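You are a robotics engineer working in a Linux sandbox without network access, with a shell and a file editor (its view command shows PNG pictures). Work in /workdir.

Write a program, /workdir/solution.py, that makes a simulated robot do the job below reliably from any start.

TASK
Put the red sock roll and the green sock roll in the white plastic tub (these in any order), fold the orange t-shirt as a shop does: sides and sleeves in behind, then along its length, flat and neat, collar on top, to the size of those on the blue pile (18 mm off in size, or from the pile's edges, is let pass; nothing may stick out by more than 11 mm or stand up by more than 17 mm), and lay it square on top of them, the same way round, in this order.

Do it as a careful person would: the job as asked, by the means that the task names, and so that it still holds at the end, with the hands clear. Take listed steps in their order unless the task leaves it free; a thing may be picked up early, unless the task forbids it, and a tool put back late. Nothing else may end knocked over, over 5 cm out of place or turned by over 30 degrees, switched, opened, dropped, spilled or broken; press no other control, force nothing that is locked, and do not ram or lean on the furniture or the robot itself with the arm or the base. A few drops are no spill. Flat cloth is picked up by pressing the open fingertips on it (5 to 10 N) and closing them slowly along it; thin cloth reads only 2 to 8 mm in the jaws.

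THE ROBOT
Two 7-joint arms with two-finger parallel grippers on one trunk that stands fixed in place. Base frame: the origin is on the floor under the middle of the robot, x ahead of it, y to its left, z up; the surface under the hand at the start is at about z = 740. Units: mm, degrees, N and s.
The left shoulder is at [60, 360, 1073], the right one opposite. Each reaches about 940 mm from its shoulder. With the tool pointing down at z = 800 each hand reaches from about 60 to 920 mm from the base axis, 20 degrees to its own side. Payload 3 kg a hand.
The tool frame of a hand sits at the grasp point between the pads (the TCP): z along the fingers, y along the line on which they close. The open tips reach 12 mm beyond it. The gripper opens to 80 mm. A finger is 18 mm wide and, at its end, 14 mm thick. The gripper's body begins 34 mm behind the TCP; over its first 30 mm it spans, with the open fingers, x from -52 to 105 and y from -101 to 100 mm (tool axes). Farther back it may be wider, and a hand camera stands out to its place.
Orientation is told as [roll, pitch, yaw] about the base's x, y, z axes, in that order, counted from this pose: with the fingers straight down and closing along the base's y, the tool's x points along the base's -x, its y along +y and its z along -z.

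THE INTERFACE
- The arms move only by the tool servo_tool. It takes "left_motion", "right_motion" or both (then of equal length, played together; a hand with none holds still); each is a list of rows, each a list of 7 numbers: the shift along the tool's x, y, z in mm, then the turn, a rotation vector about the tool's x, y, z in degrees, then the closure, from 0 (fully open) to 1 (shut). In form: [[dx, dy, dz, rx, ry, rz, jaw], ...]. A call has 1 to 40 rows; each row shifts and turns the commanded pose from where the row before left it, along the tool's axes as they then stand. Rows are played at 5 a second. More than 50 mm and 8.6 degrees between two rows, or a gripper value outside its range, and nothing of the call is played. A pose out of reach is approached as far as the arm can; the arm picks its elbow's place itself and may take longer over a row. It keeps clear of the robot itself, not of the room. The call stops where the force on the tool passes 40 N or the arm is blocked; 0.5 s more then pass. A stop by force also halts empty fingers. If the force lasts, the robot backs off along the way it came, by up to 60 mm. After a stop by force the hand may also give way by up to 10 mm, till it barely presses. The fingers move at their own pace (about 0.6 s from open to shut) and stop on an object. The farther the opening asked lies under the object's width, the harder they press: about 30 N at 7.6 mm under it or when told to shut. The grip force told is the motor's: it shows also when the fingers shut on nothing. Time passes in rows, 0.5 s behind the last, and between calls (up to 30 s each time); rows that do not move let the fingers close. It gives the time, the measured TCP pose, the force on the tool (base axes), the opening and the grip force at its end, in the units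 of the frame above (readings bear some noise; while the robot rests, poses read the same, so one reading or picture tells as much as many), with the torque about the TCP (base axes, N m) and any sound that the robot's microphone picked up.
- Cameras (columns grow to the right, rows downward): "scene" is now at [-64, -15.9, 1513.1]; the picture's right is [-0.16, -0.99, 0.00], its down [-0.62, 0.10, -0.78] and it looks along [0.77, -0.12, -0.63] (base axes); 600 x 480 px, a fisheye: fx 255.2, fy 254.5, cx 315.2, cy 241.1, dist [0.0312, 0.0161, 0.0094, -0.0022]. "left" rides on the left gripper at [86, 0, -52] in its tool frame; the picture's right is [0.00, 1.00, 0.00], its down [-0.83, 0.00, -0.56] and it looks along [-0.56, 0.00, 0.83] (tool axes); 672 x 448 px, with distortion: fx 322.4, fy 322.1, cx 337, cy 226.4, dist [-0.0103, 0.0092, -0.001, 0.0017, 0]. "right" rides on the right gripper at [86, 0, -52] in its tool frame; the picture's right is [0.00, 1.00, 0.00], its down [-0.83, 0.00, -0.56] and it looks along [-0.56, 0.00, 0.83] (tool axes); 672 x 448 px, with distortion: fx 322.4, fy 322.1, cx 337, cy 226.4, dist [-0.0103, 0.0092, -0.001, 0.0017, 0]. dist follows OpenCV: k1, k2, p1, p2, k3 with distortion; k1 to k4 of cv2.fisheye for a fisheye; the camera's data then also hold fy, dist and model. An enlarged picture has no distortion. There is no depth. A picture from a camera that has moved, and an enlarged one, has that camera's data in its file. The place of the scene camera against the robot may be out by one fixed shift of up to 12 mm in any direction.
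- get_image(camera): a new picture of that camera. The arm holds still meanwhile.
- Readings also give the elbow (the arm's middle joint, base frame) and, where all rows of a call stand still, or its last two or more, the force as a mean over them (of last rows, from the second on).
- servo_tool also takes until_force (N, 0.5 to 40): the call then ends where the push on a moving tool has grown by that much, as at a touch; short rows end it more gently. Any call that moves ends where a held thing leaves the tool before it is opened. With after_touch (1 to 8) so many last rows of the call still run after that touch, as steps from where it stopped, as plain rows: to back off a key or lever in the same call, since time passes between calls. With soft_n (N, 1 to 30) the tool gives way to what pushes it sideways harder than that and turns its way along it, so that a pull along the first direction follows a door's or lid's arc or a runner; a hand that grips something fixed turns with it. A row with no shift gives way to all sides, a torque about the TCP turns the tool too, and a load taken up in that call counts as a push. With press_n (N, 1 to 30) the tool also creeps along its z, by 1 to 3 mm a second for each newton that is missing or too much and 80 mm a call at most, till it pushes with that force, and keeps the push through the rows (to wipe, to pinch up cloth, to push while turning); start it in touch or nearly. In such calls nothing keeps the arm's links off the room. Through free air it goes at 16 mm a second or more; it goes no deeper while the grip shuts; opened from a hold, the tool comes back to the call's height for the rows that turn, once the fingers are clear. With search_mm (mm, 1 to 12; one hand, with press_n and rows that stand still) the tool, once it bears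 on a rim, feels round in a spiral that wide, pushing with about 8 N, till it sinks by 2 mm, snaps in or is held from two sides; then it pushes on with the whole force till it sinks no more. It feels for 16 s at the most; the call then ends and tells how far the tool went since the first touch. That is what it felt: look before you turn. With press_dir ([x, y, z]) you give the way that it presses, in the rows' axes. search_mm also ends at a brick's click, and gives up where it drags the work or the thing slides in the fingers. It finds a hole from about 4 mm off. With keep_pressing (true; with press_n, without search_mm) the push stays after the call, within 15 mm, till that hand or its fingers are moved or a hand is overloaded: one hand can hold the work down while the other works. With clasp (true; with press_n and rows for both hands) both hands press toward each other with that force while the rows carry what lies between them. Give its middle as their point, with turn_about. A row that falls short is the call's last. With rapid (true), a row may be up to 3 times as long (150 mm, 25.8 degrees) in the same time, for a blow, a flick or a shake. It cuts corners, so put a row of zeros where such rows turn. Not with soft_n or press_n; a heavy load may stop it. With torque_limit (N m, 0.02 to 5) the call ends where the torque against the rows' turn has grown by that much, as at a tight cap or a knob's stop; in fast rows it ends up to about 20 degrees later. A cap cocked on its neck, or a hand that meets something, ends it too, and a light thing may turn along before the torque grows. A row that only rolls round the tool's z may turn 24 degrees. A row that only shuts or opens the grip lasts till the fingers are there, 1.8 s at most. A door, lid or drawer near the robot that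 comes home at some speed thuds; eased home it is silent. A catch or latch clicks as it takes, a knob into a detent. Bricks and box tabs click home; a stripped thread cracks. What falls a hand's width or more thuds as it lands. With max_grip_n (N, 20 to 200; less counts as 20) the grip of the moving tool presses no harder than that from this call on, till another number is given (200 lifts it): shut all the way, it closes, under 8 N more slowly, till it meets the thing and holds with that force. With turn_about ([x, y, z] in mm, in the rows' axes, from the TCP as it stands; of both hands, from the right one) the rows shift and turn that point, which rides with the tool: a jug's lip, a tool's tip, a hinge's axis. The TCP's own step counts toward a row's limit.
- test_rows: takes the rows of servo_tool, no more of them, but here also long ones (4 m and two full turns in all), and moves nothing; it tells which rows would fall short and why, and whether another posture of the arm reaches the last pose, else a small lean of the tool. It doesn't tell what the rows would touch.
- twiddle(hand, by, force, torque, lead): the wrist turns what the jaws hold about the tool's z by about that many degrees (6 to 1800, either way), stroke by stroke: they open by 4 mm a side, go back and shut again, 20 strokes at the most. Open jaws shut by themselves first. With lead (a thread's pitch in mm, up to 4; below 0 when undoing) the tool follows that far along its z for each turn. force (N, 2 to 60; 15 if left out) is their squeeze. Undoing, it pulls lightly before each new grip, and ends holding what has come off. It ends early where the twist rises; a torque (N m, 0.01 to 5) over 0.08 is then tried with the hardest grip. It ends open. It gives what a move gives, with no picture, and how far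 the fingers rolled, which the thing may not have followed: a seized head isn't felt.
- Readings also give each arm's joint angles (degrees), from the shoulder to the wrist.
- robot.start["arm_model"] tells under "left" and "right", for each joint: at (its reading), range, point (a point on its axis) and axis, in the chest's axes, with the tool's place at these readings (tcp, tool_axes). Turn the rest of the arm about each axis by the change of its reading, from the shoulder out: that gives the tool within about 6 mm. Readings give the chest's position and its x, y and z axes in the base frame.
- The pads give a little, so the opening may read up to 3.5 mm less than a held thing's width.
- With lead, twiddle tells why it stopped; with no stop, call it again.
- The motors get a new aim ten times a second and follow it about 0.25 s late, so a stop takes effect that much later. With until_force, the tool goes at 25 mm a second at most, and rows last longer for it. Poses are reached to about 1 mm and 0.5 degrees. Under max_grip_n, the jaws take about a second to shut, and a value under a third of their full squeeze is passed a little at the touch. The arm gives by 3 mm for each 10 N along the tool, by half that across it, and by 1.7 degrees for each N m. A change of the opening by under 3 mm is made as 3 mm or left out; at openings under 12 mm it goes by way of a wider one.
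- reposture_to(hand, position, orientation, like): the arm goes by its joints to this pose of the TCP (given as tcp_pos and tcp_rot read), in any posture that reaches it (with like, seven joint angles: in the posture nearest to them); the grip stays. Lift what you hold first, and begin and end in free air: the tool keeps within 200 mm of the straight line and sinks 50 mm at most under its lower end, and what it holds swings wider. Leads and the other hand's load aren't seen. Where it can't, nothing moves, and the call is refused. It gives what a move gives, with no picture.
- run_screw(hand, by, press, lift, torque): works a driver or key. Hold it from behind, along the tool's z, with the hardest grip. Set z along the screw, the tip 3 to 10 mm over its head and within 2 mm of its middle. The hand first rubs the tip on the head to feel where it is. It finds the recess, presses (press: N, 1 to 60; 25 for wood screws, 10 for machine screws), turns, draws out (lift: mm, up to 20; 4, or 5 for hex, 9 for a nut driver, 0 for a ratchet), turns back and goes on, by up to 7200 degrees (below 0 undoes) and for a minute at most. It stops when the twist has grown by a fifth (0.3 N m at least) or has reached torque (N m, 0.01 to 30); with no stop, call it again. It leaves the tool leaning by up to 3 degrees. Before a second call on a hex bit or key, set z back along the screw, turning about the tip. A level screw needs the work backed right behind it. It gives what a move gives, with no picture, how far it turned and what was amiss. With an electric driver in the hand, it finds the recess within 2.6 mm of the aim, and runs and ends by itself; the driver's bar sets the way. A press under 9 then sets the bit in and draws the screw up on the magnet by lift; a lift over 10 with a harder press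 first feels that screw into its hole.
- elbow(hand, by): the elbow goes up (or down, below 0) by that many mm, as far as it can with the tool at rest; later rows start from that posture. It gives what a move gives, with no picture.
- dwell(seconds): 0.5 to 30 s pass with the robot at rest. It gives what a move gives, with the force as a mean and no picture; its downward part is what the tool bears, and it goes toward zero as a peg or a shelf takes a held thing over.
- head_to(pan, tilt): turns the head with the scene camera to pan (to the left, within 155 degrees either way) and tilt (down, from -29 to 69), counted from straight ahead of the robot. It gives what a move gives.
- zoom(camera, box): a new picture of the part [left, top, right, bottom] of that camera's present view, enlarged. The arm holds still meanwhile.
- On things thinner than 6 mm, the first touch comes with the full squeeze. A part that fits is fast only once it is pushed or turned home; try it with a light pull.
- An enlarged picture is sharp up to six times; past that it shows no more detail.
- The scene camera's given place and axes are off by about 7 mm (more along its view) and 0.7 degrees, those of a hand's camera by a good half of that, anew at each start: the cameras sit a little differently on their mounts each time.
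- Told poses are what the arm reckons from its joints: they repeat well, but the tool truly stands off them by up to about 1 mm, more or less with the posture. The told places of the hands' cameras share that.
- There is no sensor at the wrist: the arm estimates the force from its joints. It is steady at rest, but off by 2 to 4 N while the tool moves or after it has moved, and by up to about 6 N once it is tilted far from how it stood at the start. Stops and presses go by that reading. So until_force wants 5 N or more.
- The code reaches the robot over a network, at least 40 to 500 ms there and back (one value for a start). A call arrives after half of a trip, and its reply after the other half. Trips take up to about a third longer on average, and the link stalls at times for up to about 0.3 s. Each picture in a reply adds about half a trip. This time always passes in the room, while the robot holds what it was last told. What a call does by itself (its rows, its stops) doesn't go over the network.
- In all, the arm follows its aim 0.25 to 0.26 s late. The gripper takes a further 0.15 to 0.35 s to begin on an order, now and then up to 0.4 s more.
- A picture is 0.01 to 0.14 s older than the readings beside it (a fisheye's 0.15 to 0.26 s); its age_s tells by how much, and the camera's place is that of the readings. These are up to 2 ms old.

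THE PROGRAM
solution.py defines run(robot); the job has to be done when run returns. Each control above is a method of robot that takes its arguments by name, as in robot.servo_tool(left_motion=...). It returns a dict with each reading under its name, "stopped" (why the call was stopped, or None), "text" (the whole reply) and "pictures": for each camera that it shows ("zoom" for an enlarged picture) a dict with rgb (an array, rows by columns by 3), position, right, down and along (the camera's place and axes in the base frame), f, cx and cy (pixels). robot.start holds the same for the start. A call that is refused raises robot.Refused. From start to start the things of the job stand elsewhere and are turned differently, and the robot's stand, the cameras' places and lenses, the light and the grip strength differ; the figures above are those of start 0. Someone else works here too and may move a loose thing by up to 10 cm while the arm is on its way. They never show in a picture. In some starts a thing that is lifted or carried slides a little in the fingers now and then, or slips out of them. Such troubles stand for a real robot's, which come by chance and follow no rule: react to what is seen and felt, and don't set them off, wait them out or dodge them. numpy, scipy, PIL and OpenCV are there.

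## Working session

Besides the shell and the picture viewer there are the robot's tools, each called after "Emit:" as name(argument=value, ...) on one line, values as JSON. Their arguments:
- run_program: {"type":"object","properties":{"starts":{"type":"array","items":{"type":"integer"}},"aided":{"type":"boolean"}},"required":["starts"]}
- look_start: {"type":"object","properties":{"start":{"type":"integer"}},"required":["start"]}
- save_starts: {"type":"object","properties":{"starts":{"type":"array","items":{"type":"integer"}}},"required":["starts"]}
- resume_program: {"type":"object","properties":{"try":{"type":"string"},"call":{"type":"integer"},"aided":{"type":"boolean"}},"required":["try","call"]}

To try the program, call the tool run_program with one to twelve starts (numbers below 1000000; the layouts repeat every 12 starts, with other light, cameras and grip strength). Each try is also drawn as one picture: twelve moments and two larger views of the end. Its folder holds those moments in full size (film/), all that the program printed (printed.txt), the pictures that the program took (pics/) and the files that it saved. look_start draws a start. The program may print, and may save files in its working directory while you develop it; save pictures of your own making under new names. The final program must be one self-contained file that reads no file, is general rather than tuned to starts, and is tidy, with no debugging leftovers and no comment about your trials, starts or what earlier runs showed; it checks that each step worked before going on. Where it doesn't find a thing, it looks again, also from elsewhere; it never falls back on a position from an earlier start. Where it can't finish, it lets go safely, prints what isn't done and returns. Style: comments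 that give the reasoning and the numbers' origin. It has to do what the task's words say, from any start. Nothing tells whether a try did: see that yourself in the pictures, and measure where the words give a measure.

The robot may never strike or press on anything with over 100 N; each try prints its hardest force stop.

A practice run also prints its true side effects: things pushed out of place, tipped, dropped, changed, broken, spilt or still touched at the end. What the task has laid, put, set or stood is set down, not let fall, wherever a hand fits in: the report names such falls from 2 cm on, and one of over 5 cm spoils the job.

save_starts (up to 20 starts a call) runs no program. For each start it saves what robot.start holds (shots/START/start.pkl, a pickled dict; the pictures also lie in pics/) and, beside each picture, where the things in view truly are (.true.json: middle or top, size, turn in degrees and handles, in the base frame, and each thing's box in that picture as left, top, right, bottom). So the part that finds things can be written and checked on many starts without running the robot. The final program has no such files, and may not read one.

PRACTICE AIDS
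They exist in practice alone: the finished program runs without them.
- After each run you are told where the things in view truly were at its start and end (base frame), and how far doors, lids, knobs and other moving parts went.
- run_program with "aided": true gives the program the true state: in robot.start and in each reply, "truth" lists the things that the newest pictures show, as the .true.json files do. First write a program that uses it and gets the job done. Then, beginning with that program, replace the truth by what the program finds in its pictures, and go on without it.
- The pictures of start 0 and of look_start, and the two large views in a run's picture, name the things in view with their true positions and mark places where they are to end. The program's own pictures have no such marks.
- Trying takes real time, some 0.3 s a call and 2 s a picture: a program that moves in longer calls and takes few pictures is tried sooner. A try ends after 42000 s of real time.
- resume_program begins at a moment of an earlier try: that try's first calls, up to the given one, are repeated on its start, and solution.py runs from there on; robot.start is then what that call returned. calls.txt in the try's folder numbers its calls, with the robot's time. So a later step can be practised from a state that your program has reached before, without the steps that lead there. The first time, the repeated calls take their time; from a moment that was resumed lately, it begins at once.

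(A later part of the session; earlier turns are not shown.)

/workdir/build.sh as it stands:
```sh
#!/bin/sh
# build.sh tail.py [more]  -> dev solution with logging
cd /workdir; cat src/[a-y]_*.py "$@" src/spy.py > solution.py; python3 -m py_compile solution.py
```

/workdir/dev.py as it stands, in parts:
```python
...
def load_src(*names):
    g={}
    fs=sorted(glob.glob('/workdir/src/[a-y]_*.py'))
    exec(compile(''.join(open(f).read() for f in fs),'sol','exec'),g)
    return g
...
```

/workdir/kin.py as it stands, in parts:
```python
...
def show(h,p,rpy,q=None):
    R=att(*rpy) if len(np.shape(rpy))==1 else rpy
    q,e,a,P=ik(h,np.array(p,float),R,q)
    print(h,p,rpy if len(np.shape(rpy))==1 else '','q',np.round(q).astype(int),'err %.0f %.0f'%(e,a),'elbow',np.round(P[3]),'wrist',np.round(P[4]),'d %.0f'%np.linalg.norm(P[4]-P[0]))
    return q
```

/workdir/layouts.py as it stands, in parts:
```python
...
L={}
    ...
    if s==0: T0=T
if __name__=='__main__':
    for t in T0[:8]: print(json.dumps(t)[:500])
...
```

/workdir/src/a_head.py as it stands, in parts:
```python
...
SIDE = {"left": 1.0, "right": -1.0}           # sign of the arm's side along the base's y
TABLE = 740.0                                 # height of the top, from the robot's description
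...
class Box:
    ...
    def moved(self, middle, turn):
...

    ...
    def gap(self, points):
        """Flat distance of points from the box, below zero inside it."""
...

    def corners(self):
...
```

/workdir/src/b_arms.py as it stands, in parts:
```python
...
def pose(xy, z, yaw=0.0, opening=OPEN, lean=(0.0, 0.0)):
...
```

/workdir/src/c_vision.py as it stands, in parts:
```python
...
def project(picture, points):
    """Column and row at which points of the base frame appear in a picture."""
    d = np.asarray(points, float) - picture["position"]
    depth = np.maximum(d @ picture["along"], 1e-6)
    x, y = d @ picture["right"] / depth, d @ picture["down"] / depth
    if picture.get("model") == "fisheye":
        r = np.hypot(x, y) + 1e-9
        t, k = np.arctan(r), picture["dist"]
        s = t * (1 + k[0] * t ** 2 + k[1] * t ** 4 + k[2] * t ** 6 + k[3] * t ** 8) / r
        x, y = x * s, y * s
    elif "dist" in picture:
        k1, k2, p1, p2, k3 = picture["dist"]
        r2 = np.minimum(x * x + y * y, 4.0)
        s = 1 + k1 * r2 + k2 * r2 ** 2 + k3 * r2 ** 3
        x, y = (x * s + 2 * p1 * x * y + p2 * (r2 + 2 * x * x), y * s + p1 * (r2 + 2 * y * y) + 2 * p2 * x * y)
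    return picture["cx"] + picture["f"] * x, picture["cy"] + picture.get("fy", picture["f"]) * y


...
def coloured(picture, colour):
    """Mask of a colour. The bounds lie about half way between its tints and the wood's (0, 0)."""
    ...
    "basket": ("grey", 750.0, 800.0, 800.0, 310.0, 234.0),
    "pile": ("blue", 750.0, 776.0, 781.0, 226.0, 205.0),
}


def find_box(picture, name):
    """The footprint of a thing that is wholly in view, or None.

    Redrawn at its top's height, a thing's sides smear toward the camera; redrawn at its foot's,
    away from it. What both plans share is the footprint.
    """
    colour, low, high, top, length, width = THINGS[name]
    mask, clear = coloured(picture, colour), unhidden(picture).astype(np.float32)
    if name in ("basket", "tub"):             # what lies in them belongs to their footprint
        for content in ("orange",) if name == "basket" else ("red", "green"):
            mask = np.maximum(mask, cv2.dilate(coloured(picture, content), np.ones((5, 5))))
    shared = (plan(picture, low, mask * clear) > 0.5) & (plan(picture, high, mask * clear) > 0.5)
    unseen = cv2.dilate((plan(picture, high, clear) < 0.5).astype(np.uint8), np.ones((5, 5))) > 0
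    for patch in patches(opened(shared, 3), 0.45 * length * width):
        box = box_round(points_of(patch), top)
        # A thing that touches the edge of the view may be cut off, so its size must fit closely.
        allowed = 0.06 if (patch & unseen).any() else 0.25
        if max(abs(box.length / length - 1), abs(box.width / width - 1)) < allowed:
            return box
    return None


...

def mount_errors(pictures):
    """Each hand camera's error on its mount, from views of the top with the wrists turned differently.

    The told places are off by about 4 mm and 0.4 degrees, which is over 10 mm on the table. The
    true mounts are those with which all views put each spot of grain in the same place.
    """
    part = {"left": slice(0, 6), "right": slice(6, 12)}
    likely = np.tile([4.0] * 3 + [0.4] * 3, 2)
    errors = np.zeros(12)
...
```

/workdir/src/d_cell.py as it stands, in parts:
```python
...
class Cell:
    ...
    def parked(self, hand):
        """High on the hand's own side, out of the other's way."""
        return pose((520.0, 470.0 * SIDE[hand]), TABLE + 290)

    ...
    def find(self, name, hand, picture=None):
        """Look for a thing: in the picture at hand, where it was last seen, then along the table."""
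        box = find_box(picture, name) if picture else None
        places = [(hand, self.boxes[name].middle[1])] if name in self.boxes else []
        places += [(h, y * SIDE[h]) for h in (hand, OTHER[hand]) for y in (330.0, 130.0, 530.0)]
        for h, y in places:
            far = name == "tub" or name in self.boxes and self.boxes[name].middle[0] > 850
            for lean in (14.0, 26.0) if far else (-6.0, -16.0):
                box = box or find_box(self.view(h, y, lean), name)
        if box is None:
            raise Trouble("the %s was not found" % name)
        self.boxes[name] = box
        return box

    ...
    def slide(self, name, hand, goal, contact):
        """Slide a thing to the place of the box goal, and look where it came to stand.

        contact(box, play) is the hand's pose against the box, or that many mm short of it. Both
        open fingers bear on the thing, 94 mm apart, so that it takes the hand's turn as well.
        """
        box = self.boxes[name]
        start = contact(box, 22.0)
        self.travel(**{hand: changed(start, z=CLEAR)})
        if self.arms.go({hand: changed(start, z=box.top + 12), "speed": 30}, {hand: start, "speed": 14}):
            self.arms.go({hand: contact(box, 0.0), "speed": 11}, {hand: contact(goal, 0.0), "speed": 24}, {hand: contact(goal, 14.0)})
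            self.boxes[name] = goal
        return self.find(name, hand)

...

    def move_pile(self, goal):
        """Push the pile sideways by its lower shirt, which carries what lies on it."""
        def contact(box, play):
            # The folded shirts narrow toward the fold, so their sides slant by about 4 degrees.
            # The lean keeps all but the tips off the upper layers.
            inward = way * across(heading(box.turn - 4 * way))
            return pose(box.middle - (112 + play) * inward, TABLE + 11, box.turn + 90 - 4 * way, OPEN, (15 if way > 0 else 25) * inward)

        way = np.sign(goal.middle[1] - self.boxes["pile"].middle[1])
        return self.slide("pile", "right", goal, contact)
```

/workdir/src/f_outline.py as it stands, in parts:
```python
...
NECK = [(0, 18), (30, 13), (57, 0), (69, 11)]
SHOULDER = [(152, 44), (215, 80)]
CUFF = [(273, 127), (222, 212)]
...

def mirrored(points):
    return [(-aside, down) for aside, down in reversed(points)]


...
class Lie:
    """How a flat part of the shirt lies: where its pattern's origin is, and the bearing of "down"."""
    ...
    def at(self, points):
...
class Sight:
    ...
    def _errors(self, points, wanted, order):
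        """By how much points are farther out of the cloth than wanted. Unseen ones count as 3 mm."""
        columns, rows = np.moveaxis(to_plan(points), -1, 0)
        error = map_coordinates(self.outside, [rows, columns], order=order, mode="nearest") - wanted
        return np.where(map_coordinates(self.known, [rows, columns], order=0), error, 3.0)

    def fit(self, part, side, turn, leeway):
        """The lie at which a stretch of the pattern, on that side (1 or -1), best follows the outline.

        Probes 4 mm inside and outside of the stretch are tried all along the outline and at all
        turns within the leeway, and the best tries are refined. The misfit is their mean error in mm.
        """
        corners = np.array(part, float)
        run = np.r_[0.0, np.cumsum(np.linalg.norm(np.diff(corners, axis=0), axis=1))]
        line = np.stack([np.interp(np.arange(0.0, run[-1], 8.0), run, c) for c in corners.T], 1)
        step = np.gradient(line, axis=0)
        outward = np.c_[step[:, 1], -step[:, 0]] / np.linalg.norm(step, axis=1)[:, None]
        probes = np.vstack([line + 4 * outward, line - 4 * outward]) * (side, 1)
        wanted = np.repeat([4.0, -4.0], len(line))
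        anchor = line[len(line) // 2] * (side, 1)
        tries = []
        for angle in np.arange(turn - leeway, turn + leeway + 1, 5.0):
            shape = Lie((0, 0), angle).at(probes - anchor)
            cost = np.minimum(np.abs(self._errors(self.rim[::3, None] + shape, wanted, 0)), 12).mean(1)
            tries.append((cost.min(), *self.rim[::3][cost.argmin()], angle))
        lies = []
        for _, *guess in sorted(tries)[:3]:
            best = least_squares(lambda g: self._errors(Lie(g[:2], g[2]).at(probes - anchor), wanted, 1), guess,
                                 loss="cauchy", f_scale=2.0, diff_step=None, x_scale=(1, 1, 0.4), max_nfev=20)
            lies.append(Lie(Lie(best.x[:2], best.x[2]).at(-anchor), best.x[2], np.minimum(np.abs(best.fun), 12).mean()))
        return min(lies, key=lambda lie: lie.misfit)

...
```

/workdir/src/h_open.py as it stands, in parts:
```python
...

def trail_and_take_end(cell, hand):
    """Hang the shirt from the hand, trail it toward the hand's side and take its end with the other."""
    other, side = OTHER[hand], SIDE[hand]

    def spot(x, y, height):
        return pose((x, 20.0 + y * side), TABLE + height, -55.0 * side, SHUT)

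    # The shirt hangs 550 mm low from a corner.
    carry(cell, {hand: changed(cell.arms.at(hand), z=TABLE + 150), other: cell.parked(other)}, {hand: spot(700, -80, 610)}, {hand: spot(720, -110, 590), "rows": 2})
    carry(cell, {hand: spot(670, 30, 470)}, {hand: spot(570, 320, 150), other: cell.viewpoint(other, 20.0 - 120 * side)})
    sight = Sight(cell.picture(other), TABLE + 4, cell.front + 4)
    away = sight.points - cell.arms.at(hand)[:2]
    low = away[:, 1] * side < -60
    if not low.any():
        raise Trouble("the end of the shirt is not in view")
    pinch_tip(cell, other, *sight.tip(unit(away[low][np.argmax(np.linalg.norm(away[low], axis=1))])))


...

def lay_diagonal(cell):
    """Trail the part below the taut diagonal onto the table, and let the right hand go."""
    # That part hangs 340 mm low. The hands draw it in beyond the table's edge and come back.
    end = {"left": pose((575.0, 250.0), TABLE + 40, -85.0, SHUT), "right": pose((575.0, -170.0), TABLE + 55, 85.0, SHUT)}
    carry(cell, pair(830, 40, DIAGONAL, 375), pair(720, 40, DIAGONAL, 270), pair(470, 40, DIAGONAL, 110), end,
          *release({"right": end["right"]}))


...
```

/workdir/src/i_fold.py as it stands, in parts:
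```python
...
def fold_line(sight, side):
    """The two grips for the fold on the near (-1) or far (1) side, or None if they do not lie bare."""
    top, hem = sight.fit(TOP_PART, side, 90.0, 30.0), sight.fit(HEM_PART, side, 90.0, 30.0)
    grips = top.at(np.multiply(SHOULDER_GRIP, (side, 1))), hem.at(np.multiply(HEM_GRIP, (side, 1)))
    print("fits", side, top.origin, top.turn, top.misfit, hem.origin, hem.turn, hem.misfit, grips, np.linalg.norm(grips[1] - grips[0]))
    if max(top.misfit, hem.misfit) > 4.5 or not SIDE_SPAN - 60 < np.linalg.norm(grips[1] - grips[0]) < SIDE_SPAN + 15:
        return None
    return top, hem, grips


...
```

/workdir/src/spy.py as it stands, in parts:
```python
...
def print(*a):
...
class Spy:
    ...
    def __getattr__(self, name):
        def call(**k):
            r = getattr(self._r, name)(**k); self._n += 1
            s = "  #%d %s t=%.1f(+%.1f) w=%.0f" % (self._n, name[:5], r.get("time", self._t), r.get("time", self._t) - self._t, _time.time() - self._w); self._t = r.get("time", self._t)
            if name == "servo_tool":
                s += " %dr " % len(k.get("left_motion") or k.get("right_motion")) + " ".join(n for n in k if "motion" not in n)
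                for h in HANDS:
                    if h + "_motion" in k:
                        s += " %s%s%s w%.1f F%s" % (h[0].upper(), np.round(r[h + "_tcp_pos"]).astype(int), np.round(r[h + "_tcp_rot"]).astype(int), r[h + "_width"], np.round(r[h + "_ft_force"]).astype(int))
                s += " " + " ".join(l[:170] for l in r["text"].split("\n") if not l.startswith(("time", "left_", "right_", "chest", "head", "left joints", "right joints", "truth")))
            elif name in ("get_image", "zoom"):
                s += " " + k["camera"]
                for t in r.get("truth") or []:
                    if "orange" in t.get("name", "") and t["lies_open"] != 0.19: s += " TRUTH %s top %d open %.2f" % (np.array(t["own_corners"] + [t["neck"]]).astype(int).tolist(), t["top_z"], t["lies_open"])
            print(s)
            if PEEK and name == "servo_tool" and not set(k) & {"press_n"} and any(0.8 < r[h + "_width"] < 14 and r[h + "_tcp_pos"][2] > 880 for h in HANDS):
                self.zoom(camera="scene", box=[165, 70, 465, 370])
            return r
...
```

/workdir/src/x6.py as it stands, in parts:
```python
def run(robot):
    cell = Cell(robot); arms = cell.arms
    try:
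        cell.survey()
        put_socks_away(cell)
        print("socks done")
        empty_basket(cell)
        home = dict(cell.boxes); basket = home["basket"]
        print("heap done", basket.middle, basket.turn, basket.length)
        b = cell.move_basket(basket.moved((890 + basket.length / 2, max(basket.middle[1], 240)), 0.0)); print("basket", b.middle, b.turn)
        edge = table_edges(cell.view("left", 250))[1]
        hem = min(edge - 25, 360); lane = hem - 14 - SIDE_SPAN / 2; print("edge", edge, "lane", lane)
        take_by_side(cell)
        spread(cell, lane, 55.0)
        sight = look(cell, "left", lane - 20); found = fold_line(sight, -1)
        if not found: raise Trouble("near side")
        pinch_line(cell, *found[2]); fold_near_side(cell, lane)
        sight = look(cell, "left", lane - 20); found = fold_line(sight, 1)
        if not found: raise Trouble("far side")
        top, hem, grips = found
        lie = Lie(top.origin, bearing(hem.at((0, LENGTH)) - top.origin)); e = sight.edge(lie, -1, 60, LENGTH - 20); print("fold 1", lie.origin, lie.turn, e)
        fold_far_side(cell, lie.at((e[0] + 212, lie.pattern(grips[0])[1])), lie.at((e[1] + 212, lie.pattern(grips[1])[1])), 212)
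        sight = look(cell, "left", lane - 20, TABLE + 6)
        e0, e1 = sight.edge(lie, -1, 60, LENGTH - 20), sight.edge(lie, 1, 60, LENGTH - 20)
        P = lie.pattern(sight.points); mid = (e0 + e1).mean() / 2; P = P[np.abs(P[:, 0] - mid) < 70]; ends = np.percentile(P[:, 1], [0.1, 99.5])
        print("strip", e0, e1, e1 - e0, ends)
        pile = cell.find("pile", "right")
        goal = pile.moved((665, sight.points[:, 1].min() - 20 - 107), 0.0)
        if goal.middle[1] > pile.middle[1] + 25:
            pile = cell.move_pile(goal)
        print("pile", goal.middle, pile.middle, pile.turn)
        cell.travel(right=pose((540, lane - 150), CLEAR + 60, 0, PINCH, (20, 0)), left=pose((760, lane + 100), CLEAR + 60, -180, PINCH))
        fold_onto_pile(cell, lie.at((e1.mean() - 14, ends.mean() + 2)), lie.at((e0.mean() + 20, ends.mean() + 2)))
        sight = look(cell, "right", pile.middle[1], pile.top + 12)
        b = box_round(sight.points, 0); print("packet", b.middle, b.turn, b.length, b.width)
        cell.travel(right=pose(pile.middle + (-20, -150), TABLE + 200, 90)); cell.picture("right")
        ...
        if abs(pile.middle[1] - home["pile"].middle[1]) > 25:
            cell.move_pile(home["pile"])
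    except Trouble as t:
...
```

View /workdir/view/m.png

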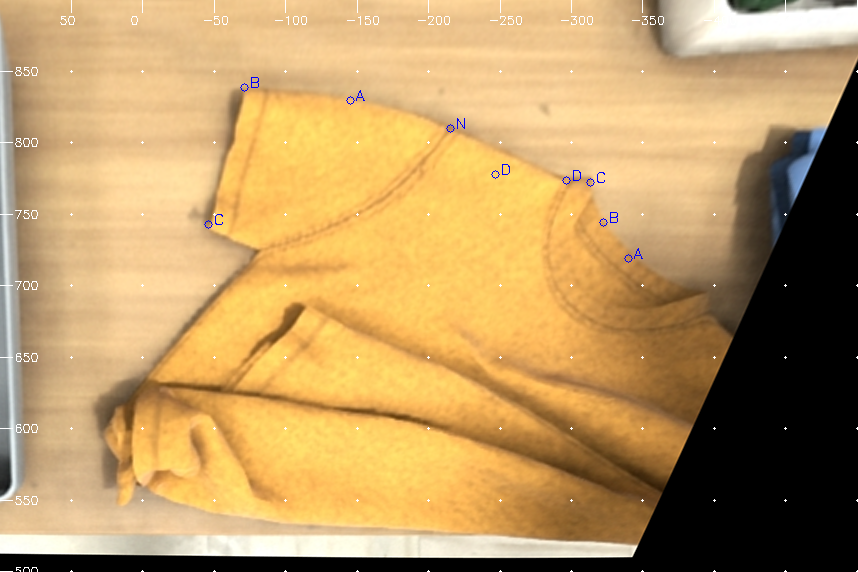

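```bash
cd /workdir && python3 - <<'E'
s=open('src/f_outline.py').read()
s=s.replace("Unseen ones count as 3 mm.","Unseen ones count as 6 mm.").replace("error, 3.0)","error, 6.0)").replace(" diff_step=None,","")
open('src/f_outline.py','w').write(s)
E
cat > fake.py <<'E'
"""kinematic stand-in for the robot, with drawn pictures: checks code paths and reach only"""
import sys, glob, pickle, numpy as np, cv2, kin
from scipy.spatial.transform import Rotation as Rot
from layouts import L
def load(tail):
    g={}; src=''.join(open(f).read() for f in sorted(glob.glob('/workdir/src/[a-y]_*.py')))+(open(tail).read() if tail else '')
    open('/tmp/sol.py','w').write(src); exec(compile(src,'/tmp/sol.py','exec'),g); return g
DOWN=np.diag([-1.,1,-1])
class Fake:
    class Refused(Exception): pass
    def __init__(s,g,n,ik=True):
        s.g=g; s.start=pickle.load(open(f'/workdir/shots/{n}/start.pkl','rb')); s.ik=ik
        s.p={h:np.array(s.start[h+'_tcp_pos'],float) for h in('left','right')}; s.R={h:DOWN.copy() for h in s.p}; s.w={h:80. for h in s.p}; s.q={h:None for h in s.p}
        B=g['Box']; l=dict(L[n]); l.setdefault('pile',(678,-334,-90))
        s.box={'pile':B(l['pile'][:2],l['pile'][2]+90,226,205,781),'basket':B(l['basket'][:2],l['basket'][2]+90,310,234,800),'tub':B(l['tub'][:2],l['tub'][2],182,129,785)}
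        s.edge=l['pile'][1]+910; s.shirt=s.box['basket'].middle+np.array([[-90,-70],[90,-70],[90,70],[-90,70]]); s.z=780; s.t=0; s.grip=4.0
    def reply(s):
        r={'stopped':None,'text':'','time':s.t}
        for h in s.p:
            r[h+'_tcp_pos']=s.p[h].copy(); r[h+'_tcp_rot']=Rot.from_matrix(s.R[h]@DOWN).as_euler('xyz',degrees=True); r[h+'_width']=s.w[h]; r[h+'_ft_force']=[0,0,0]
        return r
    def servo_tool(s,left_motion=None,right_motion=None,**k):
        M={h:m for h,m in(('left',left_motion),('right',right_motion)) if m}; n=len(next(iter(M.values()))); assert n<=40 and all(len(m)==n for m in M.values())
        for i in range(n):
            for h,m in M.items():
                r=np.array(m[i]); assert np.linalg.norm(r[:3])<=50 and np.linalg.norm(r[3:6])<=8.6,(h,r)
                s.p[h]=s.p[h]+s.R[h]@r[:3]; s.R[h]=s.R[h]@Rot.from_rotvec(r[3:6],degrees=True).as_matrix(); s.w[h]=max(80*(1-r[6]),s.grip)
                if s.ik and np.abs(r[:6]).max()>0.01:
                    s.q[h],e,a,_=kin.ik(h,s.p[h],s.R[h],s.q[h],it=22)
                    if e>3 or a>2: print('  !! IK',h,np.round(s.p[h]),np.round(Rot.from_matrix(s.R[h]@DOWN).as_euler('xyz',degrees=True)),'err %.0f %.0f'%(e,a),np.round(s.q[h]))
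                P=s.p[h]+s.g['BODY']@s.R[h].T
                c=min([P[:,2].min()-740]+[np.maximum(b.gap(P),P[:,2]-b.top).min() for b in s.box.values()])
                if c<3: print('  !! body',h,np.round(s.p[h]),'%.0f'%c)
            d=np.linalg.norm(s.p['left']-s.p['right'])
            if d<250 and not getattr(s,'close',0): print('  !! hands %.0f'%d,np.round(s.p['left']),np.round(s.p['right']))
        s.t+=n*0.2+1.0
        return s.reply()
    def get_image(s,camera):
        R=s.R[camera]; pic=dict(position=s.p[camera]+R@[86,0,-52],right=R@[0,1,0],down=R@[-.829,0,-.559],along=R@[-.559,0,.829],f=322.,cx=337.,cy=226.)
        im=np.full((448,672,3),60,np.uint8)
        def poly(P,z,c):
            P=np.asarray(P,float); P=np.vstack([np.linspace(a,b,12) for a,b in zip(P,np.roll(P,-1,0))]); Q=np.c_[P,np.full(len(P),z)]
            Q=Q[(Q-pic['position'])@pic['along']>20]
            if len(Q)>2: cv2.fillPoly(im,[np.round(np.clip(np.stack(s.g['project'](pic,Q),1),-5000,5000)*16).astype(np.int32)],c,cv2.LINE_AA,4)
        poly([[530,s.edge],[1370,s.edge],[1370,s.edge-1200],[530,s.edge-1200]],740,(160,128,92))
        for n,c in(('pile',(70,92,122)),('basket',(130,128,120)),('tub',(190,188,176))):
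            for z in np.linspace(745,s.box[n].top,5): poly(s.box[n].corners(),z,c)
        poly(s.shirt,s.z,(210,143,66)); pic['rgb']=im; s.last=im
        return dict(s.reply(),pictures={camera:pic})
def stage(g,f):
    half=g['NECK']+g['SHOULDER']+g['CUFF']+[(187,200),(180,260),(180,g['LENGTH'])]; full=np.array(half+g['mirrored'](half),float); Lie=g['Lie']
    def after(name,fn,before=None):
        old=g[name]
        def new(*a,**k):
            print('>>',name,'t=%.0f'%f.t)
            if before: before(*a)
            r=old(*a,**k); fn(*a); return r
        g[name]=new
    def put(P,z=743): f.shirt=P; f.z=z
    g['mount_errors']=lambda p:{h:np.zeros(6) for h in f.p}; g['put_socks_away']=lambda c:c.find('tub','right')
    y=f.box['basket'].middle[1]-117
    oc=g['carry']
    def carry(cell,*l,**k):
        if f.z==780: put(np.array([[650,y-330],[740,y-200],[700,y-60],[580,y-100]]))
        return oc(cell,*l,**k)
    g['carry']=carry
    after('trail_and_take_end',lambda *a:0,lambda *a:put(np.array([[690,130],[700,-50],[600,-200],[590,0]])))
    after('lay_diagonal',lambda *a:put(Lie((700,-110),138).at(full)))
    after('spread',lambda c,lane,*a:put(Lie((750,lane-257),91).at(np.clip(full,(-999,0),(130,999)))))
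    after('fold_near_side',lambda c,lane,*a:put(Lie((667,lane-257),90).at(np.clip(full,(-105,0),(999,999)))))
    after('fold_far_side',lambda *a:put(np.c_[np.minimum(f.shirt[:,0],772),f.shirt[:,1]]))
    after('fold_onto_pile',lambda *a:(put(f.box['pile'].moved(f.box['pile'].middle,f.box['pile'].turn).corners(),795),setattr(f,'close',0)),lambda *a:setattr(f,'close',1))
    sl=g['Cell'].slide
    def slide(self,name,hand,goal,contact):
        print('>> slide',name,np.round(goal.middle),'t=%.0f'%f.t); keep=f.box.pop(name); fd=self.find
        def find(*a): 
            if name=='pile' and f.z>790: f.shirt=f.shirt+goal.middle-keep.middle
            f.box[name]=keep.moved(goal.middle,goal.turn); del self.find; return fd(*a)
        self.find=find; return sl(self,name,hand,goal,contact)
    g['Cell'].slide=slide
if __name__=='__main__':
    np.set_printoptions(precision=1,suppress=True,linewidth=200)
    for n in map(int,sys.argv[2:]):
        print('=====',n); g=load(sys.argv[1] if sys.argv[1]!='-' else None); f=Fake(g,n); stage(g,f)
        try: g['run'](f)
        except KeyError as e: print('KeyError',e); cv2.imwrite('/workdir/view/m.png',f.last[...,::-1])
        print('t=%.0f'%f.t)
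E
time python3 fake.py src/x6.py 2 2>&1 | cut -c1-220 | head -90
```

```text
===== 2
socks done
  !! hands 215 [ 646. -295. 1050.] [ 520. -470. 1042.]
  !! hands 229 [ 646. -281. 1016.] [ 520. -470. 1042.]
heap done [708.2 198.3] 1.9749343395233154 314.09002685546875
>> slide basket [1047.  240.] t=43
basket [1046.5  240. ] 0.0
edge 385.5 lane 132.5
>> trail_and_take_end t=65
>> lay_diagonal t=86
sleeve [ 702.2 -109.3] 138.22173506254583 0.4895211893778581 mirrored [783.5 210.6] -166.76247025557632 4.358267017568533
>> spread t=102
fits -1 [ 749.9 -125.5] 90.96468088005336 0.40328576862812043 [ 749.4 -123.6] 90.97779451374076 0.4107235853488629 (array([642.2, -83.3]), array([634.4, 345.5])) 428.83317506211233
>> fold_near_side t=124
fits 1 [ 667.5 -125.4] 89.98248629561422 0.4364200681447983 [ 669.8 -123.5] 90.07854234024461 0.3056657314300537 (array([774.6, -81.4]), array([776.2, 347.7])) 429.05887233611674
fold 1 [ 667.5 -125.4] 89.80908498318428 [-105.8 -107.1]
>> fold_far_side t=136
strip [-105.8 -107.1] [102.9 101.4] [208.7 208.5] [  6.  482.5]
>> slide pile [ 665. -250.] t=153
pile [ 665. -250.] [ 666.2 -249.8] 0.0
>> fold_onto_pile t=172
  !! hands 215 [ 569. -120.  879.] [ 579. -335.  883.]
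packet [ 665.5 -249.8] 0.0 229.5 210.0
>> slide basket [708. 198.] t=198
basket [708.6 198.2] 2.0095536708831787
>> slide pile [ 684. -527.] t=212
TROUBLE the pile was not found
KeyError 'scene'
t=249
real	0m11.275s
user	0m10.674s
sys	0m0.533s
```

```bash
cd /workdir && python3 - <<'E'
s=open('src/d_cell.py').read()
s=s.replace("pose((520.0, 470.0 * SIDE[hand]), TABLE + 290)","pose((500.0, 540.0 * SIDE[hand]), TABLE + 290)")
s=s.replace('''            self.boxes[name] = goal
''','''            self.boxes[name] = goal
''')
open('src/d_cell.py','w').write(s)
s=open('src/h_open.py').read()
s=s.replace("4.5","3.5"); open('src/h_open.py','w').write(s)
s=open('src/i_fold.py').read()
s=s.replace("> 4.5 or","> 5.5 or").replace("SIDE_SPAN - 60 <","SIDE_SPAN - 90 <").replace("SIDE_SPAN + 15","SIDE_SPAN + 30"); open('src/i_fold.py','w').write(s)
s=open('src/c_vision.py').read()
s=s.replace('''    if name in ("basket", "tub"):             # what lies in them belongs to their footprint
        for content in ("orange",) if name == "basket" else ("red", "green"):
            mask = np.maximum(mask, cv2.dilate(coloured(picture, content), np.ones((5, 5))))
''','''    for content in CONTENTS.get(name, ()):
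        mask = np.maximum(mask, cv2.dilate(coloured(picture, content), np.ones((5, 5))))
''').replace('''    "pile": ("blue", 750.0, 776.0, 781.0, 226.0, 205.0),
}
''','''    "pile": ("blue", 750.0, 776.0, 781.0, 226.0, 205.0),
    "full pile": ("blue", 750.0, 790.0, 781.0, 240.0, 214.0),
}
# What lies in or on a thing belongs to its footprint.
CONTENTS = {"basket": ("orange",), "tub": ("red", "green"), "full pile": ("orange",)}
''')
open('src/c_vision.py','w').write(s)
s=open('src/d_cell.py').read()
s=s.replace("def move_pile(self, goal):","def move_pile(self, goal, name=\"pile\"):").replace('''self.boxes["pile"].middle[1])
        return self.slide("pile", "right"''','''self.boxes[name].middle[1])
        return self.slide(name, "right"''')
open('src/d_cell.py','w').write(s)
s=open('src/x6.py').read()
s=s.replace('''cell.move_pile(home["pile"])''','''cell.boxes["full pile"] = pile; b = cell.move_pile(home["pile"], "full pile"); print("back", b.middle, b.turn, home["pile"].middle, home["pile"].turn)''')
open('src/x6.py','w').write(s)
s=open('fake.py').read()
s=s.replace("keep=f.box.pop(name); fd=self.find","full=name; name=name.split()[-1]; keep=f.box.pop(name); fd=self.find").replace("sl(self,name,hand","sl(self,full,hand")
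open('fake.py','w').write(s)
E
python3 fake.py src/x6.py 2 6 0 2>&1 | cut -c1-160 | grep -v -E "^(fits|sleeve|>>)"; ./build.sh src/x6.py
```

```text
===== 2
socks done
heap done [708.2 198.3] 1.9749343395233154 314.09002685546875
basket [1046.5  240. ] 0.0
edge 385.5 lane 132.5
fold 1 [ 667.5 -125.4] 89.80908498318428 [-105.8 -107.1]
strip [-105.8 -107.1] [102.9 101.4] [208.7 208.5] [  6.  482.5]
pile [ 665. -250.] [ 666.2 -249.8] 0.0
  !! hands 217 [ 568. -119.  878.] [ 578. -335.  882.]
packet [ 665.5 -249.8] 0.0 229.5 210.0
basket [708.6 198.2] 2.0095536708831787
back [ 684.1 -527.2] -1.2453689575195312 [ 684.4 -527.4] -6.952964782714844
t=228
===== 6
socks done
heap done [713.5 466.1] -3.039398193359375 314.439697265625
basket [1046.5  465.7] 0.0
edge 694.5 lane 132.5
fold 1 [ 667.  -124.9] 89.74709989266789 [-105.4 -107.1]
strip [-105.4 -107.1] [103.3 101.5] [208.7 208.6] [  6.6 482. ]
pile [ 665.  -248.5] [ 700.8 -215. ] 0.9877604842185974
  !! hands 218 [598. -85. 879.] [ 613. -302.  883.]
packet [ 699.5 -215. ] 0.9877604842185974 230.26773071289062 210.2534637451172
basket [714.1 466.2] -3.0664901733398438
t=207
===== 0
socks done
heap done [733.7 370.2] -9.008506774902344 315.7401428222656
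basket [1046.5  370.5] 0.0
edge 520.5 lane 132.5
fold 1 [ 667.5 -125.4] 89.80908498318428 [-105.8 -107.1]
strip [-105.8 -107.1] [102.9 101.4] [208.7 208.5] [  6.  482.5]
pile [ 665. -250.] [ 666.2 -249.8] 0.0
  !! hands 217 [ 568. -119.  878.] [ 578. -335.  882.]
packet [ 665.5 -249.8] 0.0 229.5 210.0
basket [734.4 370.3] -8.972625732421875
back [ 699.4 -389.7] 5.15558385848999 [ 699.5 -389.5] 14.886265754699707
t=274
```

```bash
cd /workdir && sed -i 's/hem = min(edge - 25, 360);/hem = min(edge - 25, max(360, home["pile"].corners()[:, 1].max() + 20 + LENGTH));/' src/x6.py && python3 fake.py src/x6.py 6 2>&1 | cut -c1-160 | grep -v -E "^(fits|sleeve|>>)"; ./build.sh src/x6.py; cp -r src src_v2
```

```text
===== 6
socks done
heap done [713.5 466.1] -3.039398193359375 314.439697265625
basket [1046.5  465.7] 0.0
edge 694.5 lane 171.49883120122678
fold 1 [667.5 -86.4] 89.80913991993023 [-105.9 -107.1]
strip [-105.9 -107.1] [102.9 101.4] [208.7 208.5] [  6.1 482.5]
pile [ 665. -211.] [ 700.7 -215. ] 0.971021831035614
  !! hands 218 [598. -85. 879.] [ 613. -302.  883.]
packet [ 699.5 -215. ] 0.9877604842185974 230.26773071289062 210.2534637451172
basket [714.1 466.2] -3.0664901733398438
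t=207
```

Emit:
run_program(starts=[0,1,2,4,5,6,8,9], aided=true)

```text
start 0: the program ran to its end; ended at 273 s after 148 calls; force stops 0; side effects: wa tee on the floor; picture: runs/009_start0/film.png
truly, at the start (base frame, mm): red sock roll middle [627.0, -194.0, 762.0], turned -79.0 degrees; tub top [941.0, -318.0, 744.0], turned -84.0 degrees; green sock roll middle [760.0, -197.0, 762.0], turned -99.0 degrees; orange t-shirt middle [735.0, 362.0, 769.0], its own corners (two of the hem, then the upper outer ends) [[723.0, 277.0, 746.0], [768.0, 355.0, 758.0], [633.0, 356.0, 745.0], [806.0, 336.0, 745.0]], the middle of its top edge [659.0, 440.0, 747.0], 19% lying open; folded blue t-shirt middle [698.0, -389.0, 771.0], turned -75.0 degrees; grey laundry basket middle [733.0, 370.0, 770.0], turned -99.0 degrees; folded blue t-shirt middle [705.0, -393.0, 750.0], turned -77.0 degrees
truly, at the end (base frame, mm): red sock roll middle [935.0, -356.0, 766.0], turned 6.0 degrees; tub top [941.0, -318.0, 744.0], turned -84.0 degrees; green sock roll middle [926.0, -283.0, 766.0], turned 7.0 degrees; orange t-shirt middle [495.0, 229.0, 27.0], its own corners (two of the hem, then the upper outer ends) [[375.0, 348.0, 2.0], [499.0, 342.0, 2.0], [516.0, 135.0, 1.0], [515.0, 237.0, 26.0]], the middle of its top edge [495.0, 302.0, 1.0], 20% lying open; folded blue t-shirt middle [698.0, -389.0, 771.0], turned -75.0 degrees; folded blue t-shirt middle [705.0, -393.0, 750.0], turned -77.0 degrees

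start 1: the program ran to its end; ended at 275 s after 148 calls; force stops 1, the hardest at 40 N; side effects: wa tee on the floor; picture: runs/009_start1/film.png
truly, at the start (base frame, mm): red sock roll middle [669.0, -173.0, 762.0], turned -75.0 degrees; tub top [917.0, -275.0, 744.0], turned -90.0 degrees; green sock roll middle [767.0, -191.0, 762.0], turned -98.0 degrees; orange t-shirt middle [742.0, 318.0, 769.0], its own corners (two of the hem, then the upper outer ends) [[737.0, 233.0, 746.0], [774.0, 314.0, 758.0], [641.0, 304.0, 745.0], [814.0, 297.0, 745.0]], the middle of its top edge [660.0, 390.0, 747.0], 19% lying open; folded blue t-shirt middle [685.0, -374.0, 771.0], turned -83.0 degrees; grey laundry basket middle [739.0, 326.0, 770.0], turned -94.0 degrees; folded blue t-shirt middle [692.0, -378.0, 750.0], turned -86.0 degrees
truly, at the end (base frame, mm): red sock roll middle [903.0, -236.0, 766.0], turned 0.0 degrees; tub top [916.0, -275.0, 744.0], turned -90.0 degrees; green sock roll middle [906.0, -313.0, 767.0], turned -1.0 degrees; orange t-shirt middle [523.0, 215.0, 35.0], its own corners (two of the hem, then the upper outer ends) [[566.0, 285.0, 46.0], [483.0, 231.0, 50.0], [556.0, 122.0, 6.0], [547.0, 203.0, 10.0]], the middle of its top edge [482.0, 289.0, 3.0], 13% lying open; folded blue t-shirt middle [685.0, -374.0, 771.0], turned -83.0 degrees; folded blue t-shirt middle [692.0, -378.0, 750.0], turned -86.0 degrees

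start 2: the program ran to its end; ended at 273 s after 146 calls; force stops 1, the hardest at 40 N; side effects: wa tee on the floor; picture: runs/009_start2/film.png
truly, at the start (base frame, mm): red sock roll middle [624.0, -332.0, 762.0], turned -104.0 degrees; tub top [936.0, -455.0, 744.0], turned -86.0 degrees; green sock roll middle [750.0, -349.0, 762.0], turned -94.0 degrees; orange t-shirt middle [712.0, 191.0, 769.0], its own corners (two of the hem, then the upper outer ends) [[716.0, 105.0, 746.0], [744.0, 190.0, 758.0], [613.0, 165.0, 745.0], [785.0, 178.0, 745.0]], the middle of its top edge [622.0, 253.0, 747.0], 19% lying open; grey laundry basket middle [708.0, 198.0, 770.0], turned -88.0 degrees; folded blue t-shirt middle [683.0, -526.0, 771.0], turned -97.0 degrees; folded blue t-shirt middle [689.0, -532.0, 750.0], turned -100.0 degrees
truly, at the end (base frame, mm): red sock roll middle [931.0, -491.0, 766.0], turned 6.0 degrees; green sock roll middle [921.0, -418.0, 766.0], turned 5.0 degrees; orange t-shirt middle [514.0, 215.0, 30.0], its own corners (two of the hem, then the upper outer ends) [[403.0, 244.0, 2.0], [553.0, 273.0, 17.0], [512.0, 142.0, 1.0], [574.0, 226.0, 1.0]], the middle of its top edge [442.0, 237.0, 2.0], 15% lying open; folded blue t-shirt middle [683.0, -526.0, 771.0], turned -97.0 degrees; folded blue t-shirt middle [689.0, -532.0, 750.0], turned -100.0 degrees

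start 4: the program ran to its end; ended at 268 s after 146 calls; force stops 0; side effects: wa tee on the floor; picture: runs/009_start4/film.png
truly, at the start (base frame, mm): red sock roll middle [613.0, -292.0, 762.0], turned -109.0 degrees; tub top [947.0, -403.0, 744.0], turned -96.0 degrees; green sock roll middle [747.0, -297.0, 762.0], turned -94.0 degrees; orange t-shirt middle [723.0, 261.0, 769.0], its own corners (two of the hem, then the upper outer ends) [[707.0, 177.0, 746.0], [755.0, 253.0, 758.0], [621.0, 259.0, 745.0], [792.0, 232.0, 745.0]], the middle of its top edge [650.0, 342.0, 747.0], 19% lying open; folded blue t-shirt middle [678.0, -482.0, 771.0], turned -95.0 degrees; folded blue t-shirt middle [684.0, -488.0, 750.0], turned -98.0 degrees; grey laundry basket middle [721.0, 269.0, 770.0], turned -101.0 degrees
truly, at the end (base frame, mm): red sock roll middle [939.0, -367.0, 766.0], turned -6.0 degrees; tub top [947.0, -404.0, 744.0], turned -96.0 degrees; green sock roll middle [931.0, -438.0, 766.0], turned -5.0 degrees; orange t-shirt middle [483.0, 209.0, 28.0], its own corners (two of the hem, then the upper outer ends) [[364.0, 258.0, 2.0], [411.0, 233.0, 34.0], [523.0, 157.0, 1.0], [484.0, 98.0, 1.0]], the middle of its top edge [604.0, 216.0, 2.0], 20% lying open; folded blue t-shirt middle [678.0, -482.0, 771.0], turned -95.0 degrees; folded blue t-shirt middle [684.0, -488.0, 750.0], turned -98.0 degrees

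start 5: the program ran to its end; ended at 312 s after 163 calls; force stops 1, the hardest at 40 N; side effects: wa tee on the floor; picture: runs/009_start5/film.png
truly, at the start (base frame, mm): red sock roll middle [625.0, -230.0, 762.0], turned -109.0 degrees; tub top [920.0, -368.0, 744.0], turned -102.0 degrees; green sock roll middle [771.0, -240.0, 762.0], turned -78.0 degrees; orange t-shirt middle [737.0, 255.0, 769.0], its own corners (two of the hem, then the upper outer ends) [[726.0, 170.0, 746.0], [769.0, 248.0, 758.0], [635.0, 247.0, 745.0], [807.0, 229.0, 745.0]], the middle of its top edge [660.0, 332.0, 747.0], 19% lying open; grey laundry basket middle [734.0, 263.0, 770.0], turned -98.0 degrees; folded blue t-shirt middle [683.0, -414.0, 771.0], turned -87.0 degrees; folded blue t-shirt middle [690.0, -419.0, 750.0], turned -90.0 degrees
truly, at the end (base frame, mm): red sock roll middle [917.0, -329.0, 766.0], turned -11.0 degrees; tub top [919.0, -368.0, 744.0], turned -102.0 degrees; green sock roll middle [901.0, -401.0, 766.0], turned -13.0 degrees; orange t-shirt middle [515.0, 182.0, 23.0], its own corners (two of the hem, then the upper outer ends) [[489.0, 292.0, 9.0], [385.0, 186.0, 7.0], [553.0, 199.0, 19.0], [496.0, 57.0, 1.0]], the middle of its top edge [548.0, 277.0, 1.0], 22% lying open; folded blue t-shirt middle [683.0, -414.0, 771.0], turned -87.0 degrees; folded blue t-shirt middle [690.0, -419.0, 750.0], turned -90.0 degrees

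start 6: the program ran to its end; ended at 309 s after 142 calls; force stops 6, the hardest at 92 N; side effects: wa tee on the floor; picture: runs/009_start6/film.png
truly, at the start (base frame, mm): red sock roll middle [637.0, -39.0, 762.0], turned -91.0 degrees; tub top [935.0, -177.0, 744.0], turned -83.0 degrees; green sock roll middle [760.0, -32.0, 762.0], turned -113.0 degrees; orange t-shirt middle [716.0, 459.0, 769.0], its own corners (two of the hem, then the upper outer ends) [[712.0, 373.0, 746.0], [749.0, 455.0, 758.0], [615.0, 442.0, 745.0], [788.0, 439.0, 745.0]], the middle of its top edge [633.0, 529.0, 747.0], 19% lying open; folded blue t-shirt middle [699.0, -215.0, 771.0], turned -89.0 degrees; folded blue t-shirt middle [705.0, -220.0, 750.0], turned -91.0 degrees; grey laundry basket middle [713.0, 466.0, 770.0], turned -93.0 degrees
truly, at the end (base frame, mm): red sock roll middle [921.0, -140.0, 766.0], turned 8.0 degrees; tub top [935.0, -177.0, 744.0], turned -83.0 degrees; green sock roll middle [940.0, -213.0, 766.0], turned 4.0 degrees; orange t-shirt middle [552.0, 209.0, 26.0], its own corners (two of the hem, then the upper outer ends) [[619.0, 298.0, 2.0], [497.0, 345.0, 2.0], [469.0, 121.0, 1.0], [625.0, 124.0, 14.0]], the middle of its top edge [589.0, 200.0, 2.0], 21% lying open

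start 8: the program ran to its end; ended at 289 s after 158 calls; force stops 1, the hardest at 40 N; side effects: wa tee on the floor; picture: runs/009_start8/film.png
truly, at the start (base frame, mm): red sock roll middle [635.0, -121.0, 762.0], turned -111.0 degrees; tub top [943.0, -264.0, 744.0], turned -96.0 degrees; green sock roll middle [737.0, -150.0, 762.0], turned -106.0 degrees; orange t-shirt middle [738.0, 391.0, 769.0], its own corners (two of the hem, then the upper outer ends) [[744.0, 305.0, 746.0], [771.0, 391.0, 758.0], [640.0, 363.0, 745.0], [813.0, 379.0, 745.0]], the middle of its top edge [648.0, 452.0, 747.0], 19% lying open; folded blue t-shirt middle [699.0, -315.0, 771.0], turned -89.0 degrees; folded blue t-shirt middle [705.0, -320.0, 750.0], turned -91.0 degrees; grey laundry basket middle [735.0, 398.0, 770.0], turned -87.0 degrees
truly, at the end (base frame, mm): red sock roll middle [938.0, -227.0, 766.0], turned -7.0 degrees; tub top [943.0, -265.0, 744.0], turned -95.0 degrees; green sock roll middle [930.0, -298.0, 766.0], turned -5.0 degrees; orange t-shirt middle [477.0, 208.0, 25.0], its own corners (two of the hem, then the upper outer ends) [[496.0, 143.0, 1.0], [496.0, 81.0, 2.0], [357.0, 109.0, 16.0], [495.0, 188.0, 1.0]], the middle of its top edge [499.0, 287.0, 41.0], 23% lying open; folded blue t-shirt middle [699.0, -315.0, 771.0], turned -89.0 degrees; folded blue t-shirt middle [705.0, -320.0, 750.0], turned -91.0 degrees

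start 9: the program ran to its end; ended at 302 s after 148 calls; force stops 0; side effects: wa tee on the floor; picture: runs/009_start9/film.png
truly, at the start (base frame, mm): red sock roll middle [640.0, -228.0, 762.0], turned -105.0 degrees; tub top [937.0, -328.0, 744.0], turned -93.0 degrees; green sock roll middle [754.0, -268.0, 762.0], turned -98.0 degrees; orange t-shirt middle [724.0, 301.0, 769.0], its own corners (two of the hem, then the upper outer ends) [[732.0, 216.0, 746.0], [756.0, 302.0, 758.0], [626.0, 271.0, 745.0], [798.0, 292.0, 745.0]], the middle of its top edge [631.0, 360.0, 747.0], 19% lying open; grey laundry basket middle [720.0, 309.0, 770.0], turned -85.0 degrees; folded blue t-shirt middle [698.0, -431.0, 771.0], turned -88.0 degrees; folded blue t-shirt middle [705.0, -437.0, 750.0], turned -90.0 degrees
truly, at the end (base frame, mm): red sock roll middle [928.0, -294.0, 766.0], turned -2.0 degrees; tub top [936.0, -331.0, 744.0], turned -92.0 degrees; green sock roll middle [927.0, -366.0, 766.0], turned -1.0 degrees; orange t-shirt middle [465.0, 195.0, 28.0], its own corners (two of the hem, then the upper outer ends) [[392.0, 303.0, 2.0], [454.0, 150.0, 34.0], [552.0, 211.0, 6.0], [471.0, 74.0, 1.0]], the middle of its top edge [575.0, 209.0, 2.0], 21% lying open; folded blue t-shirt middle [698.0, -431.0, 771.0], turned -88.0 degrees; folded blue t-shirt middle [705.0, -437.0, 750.0], turned -90.0 degrees
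```

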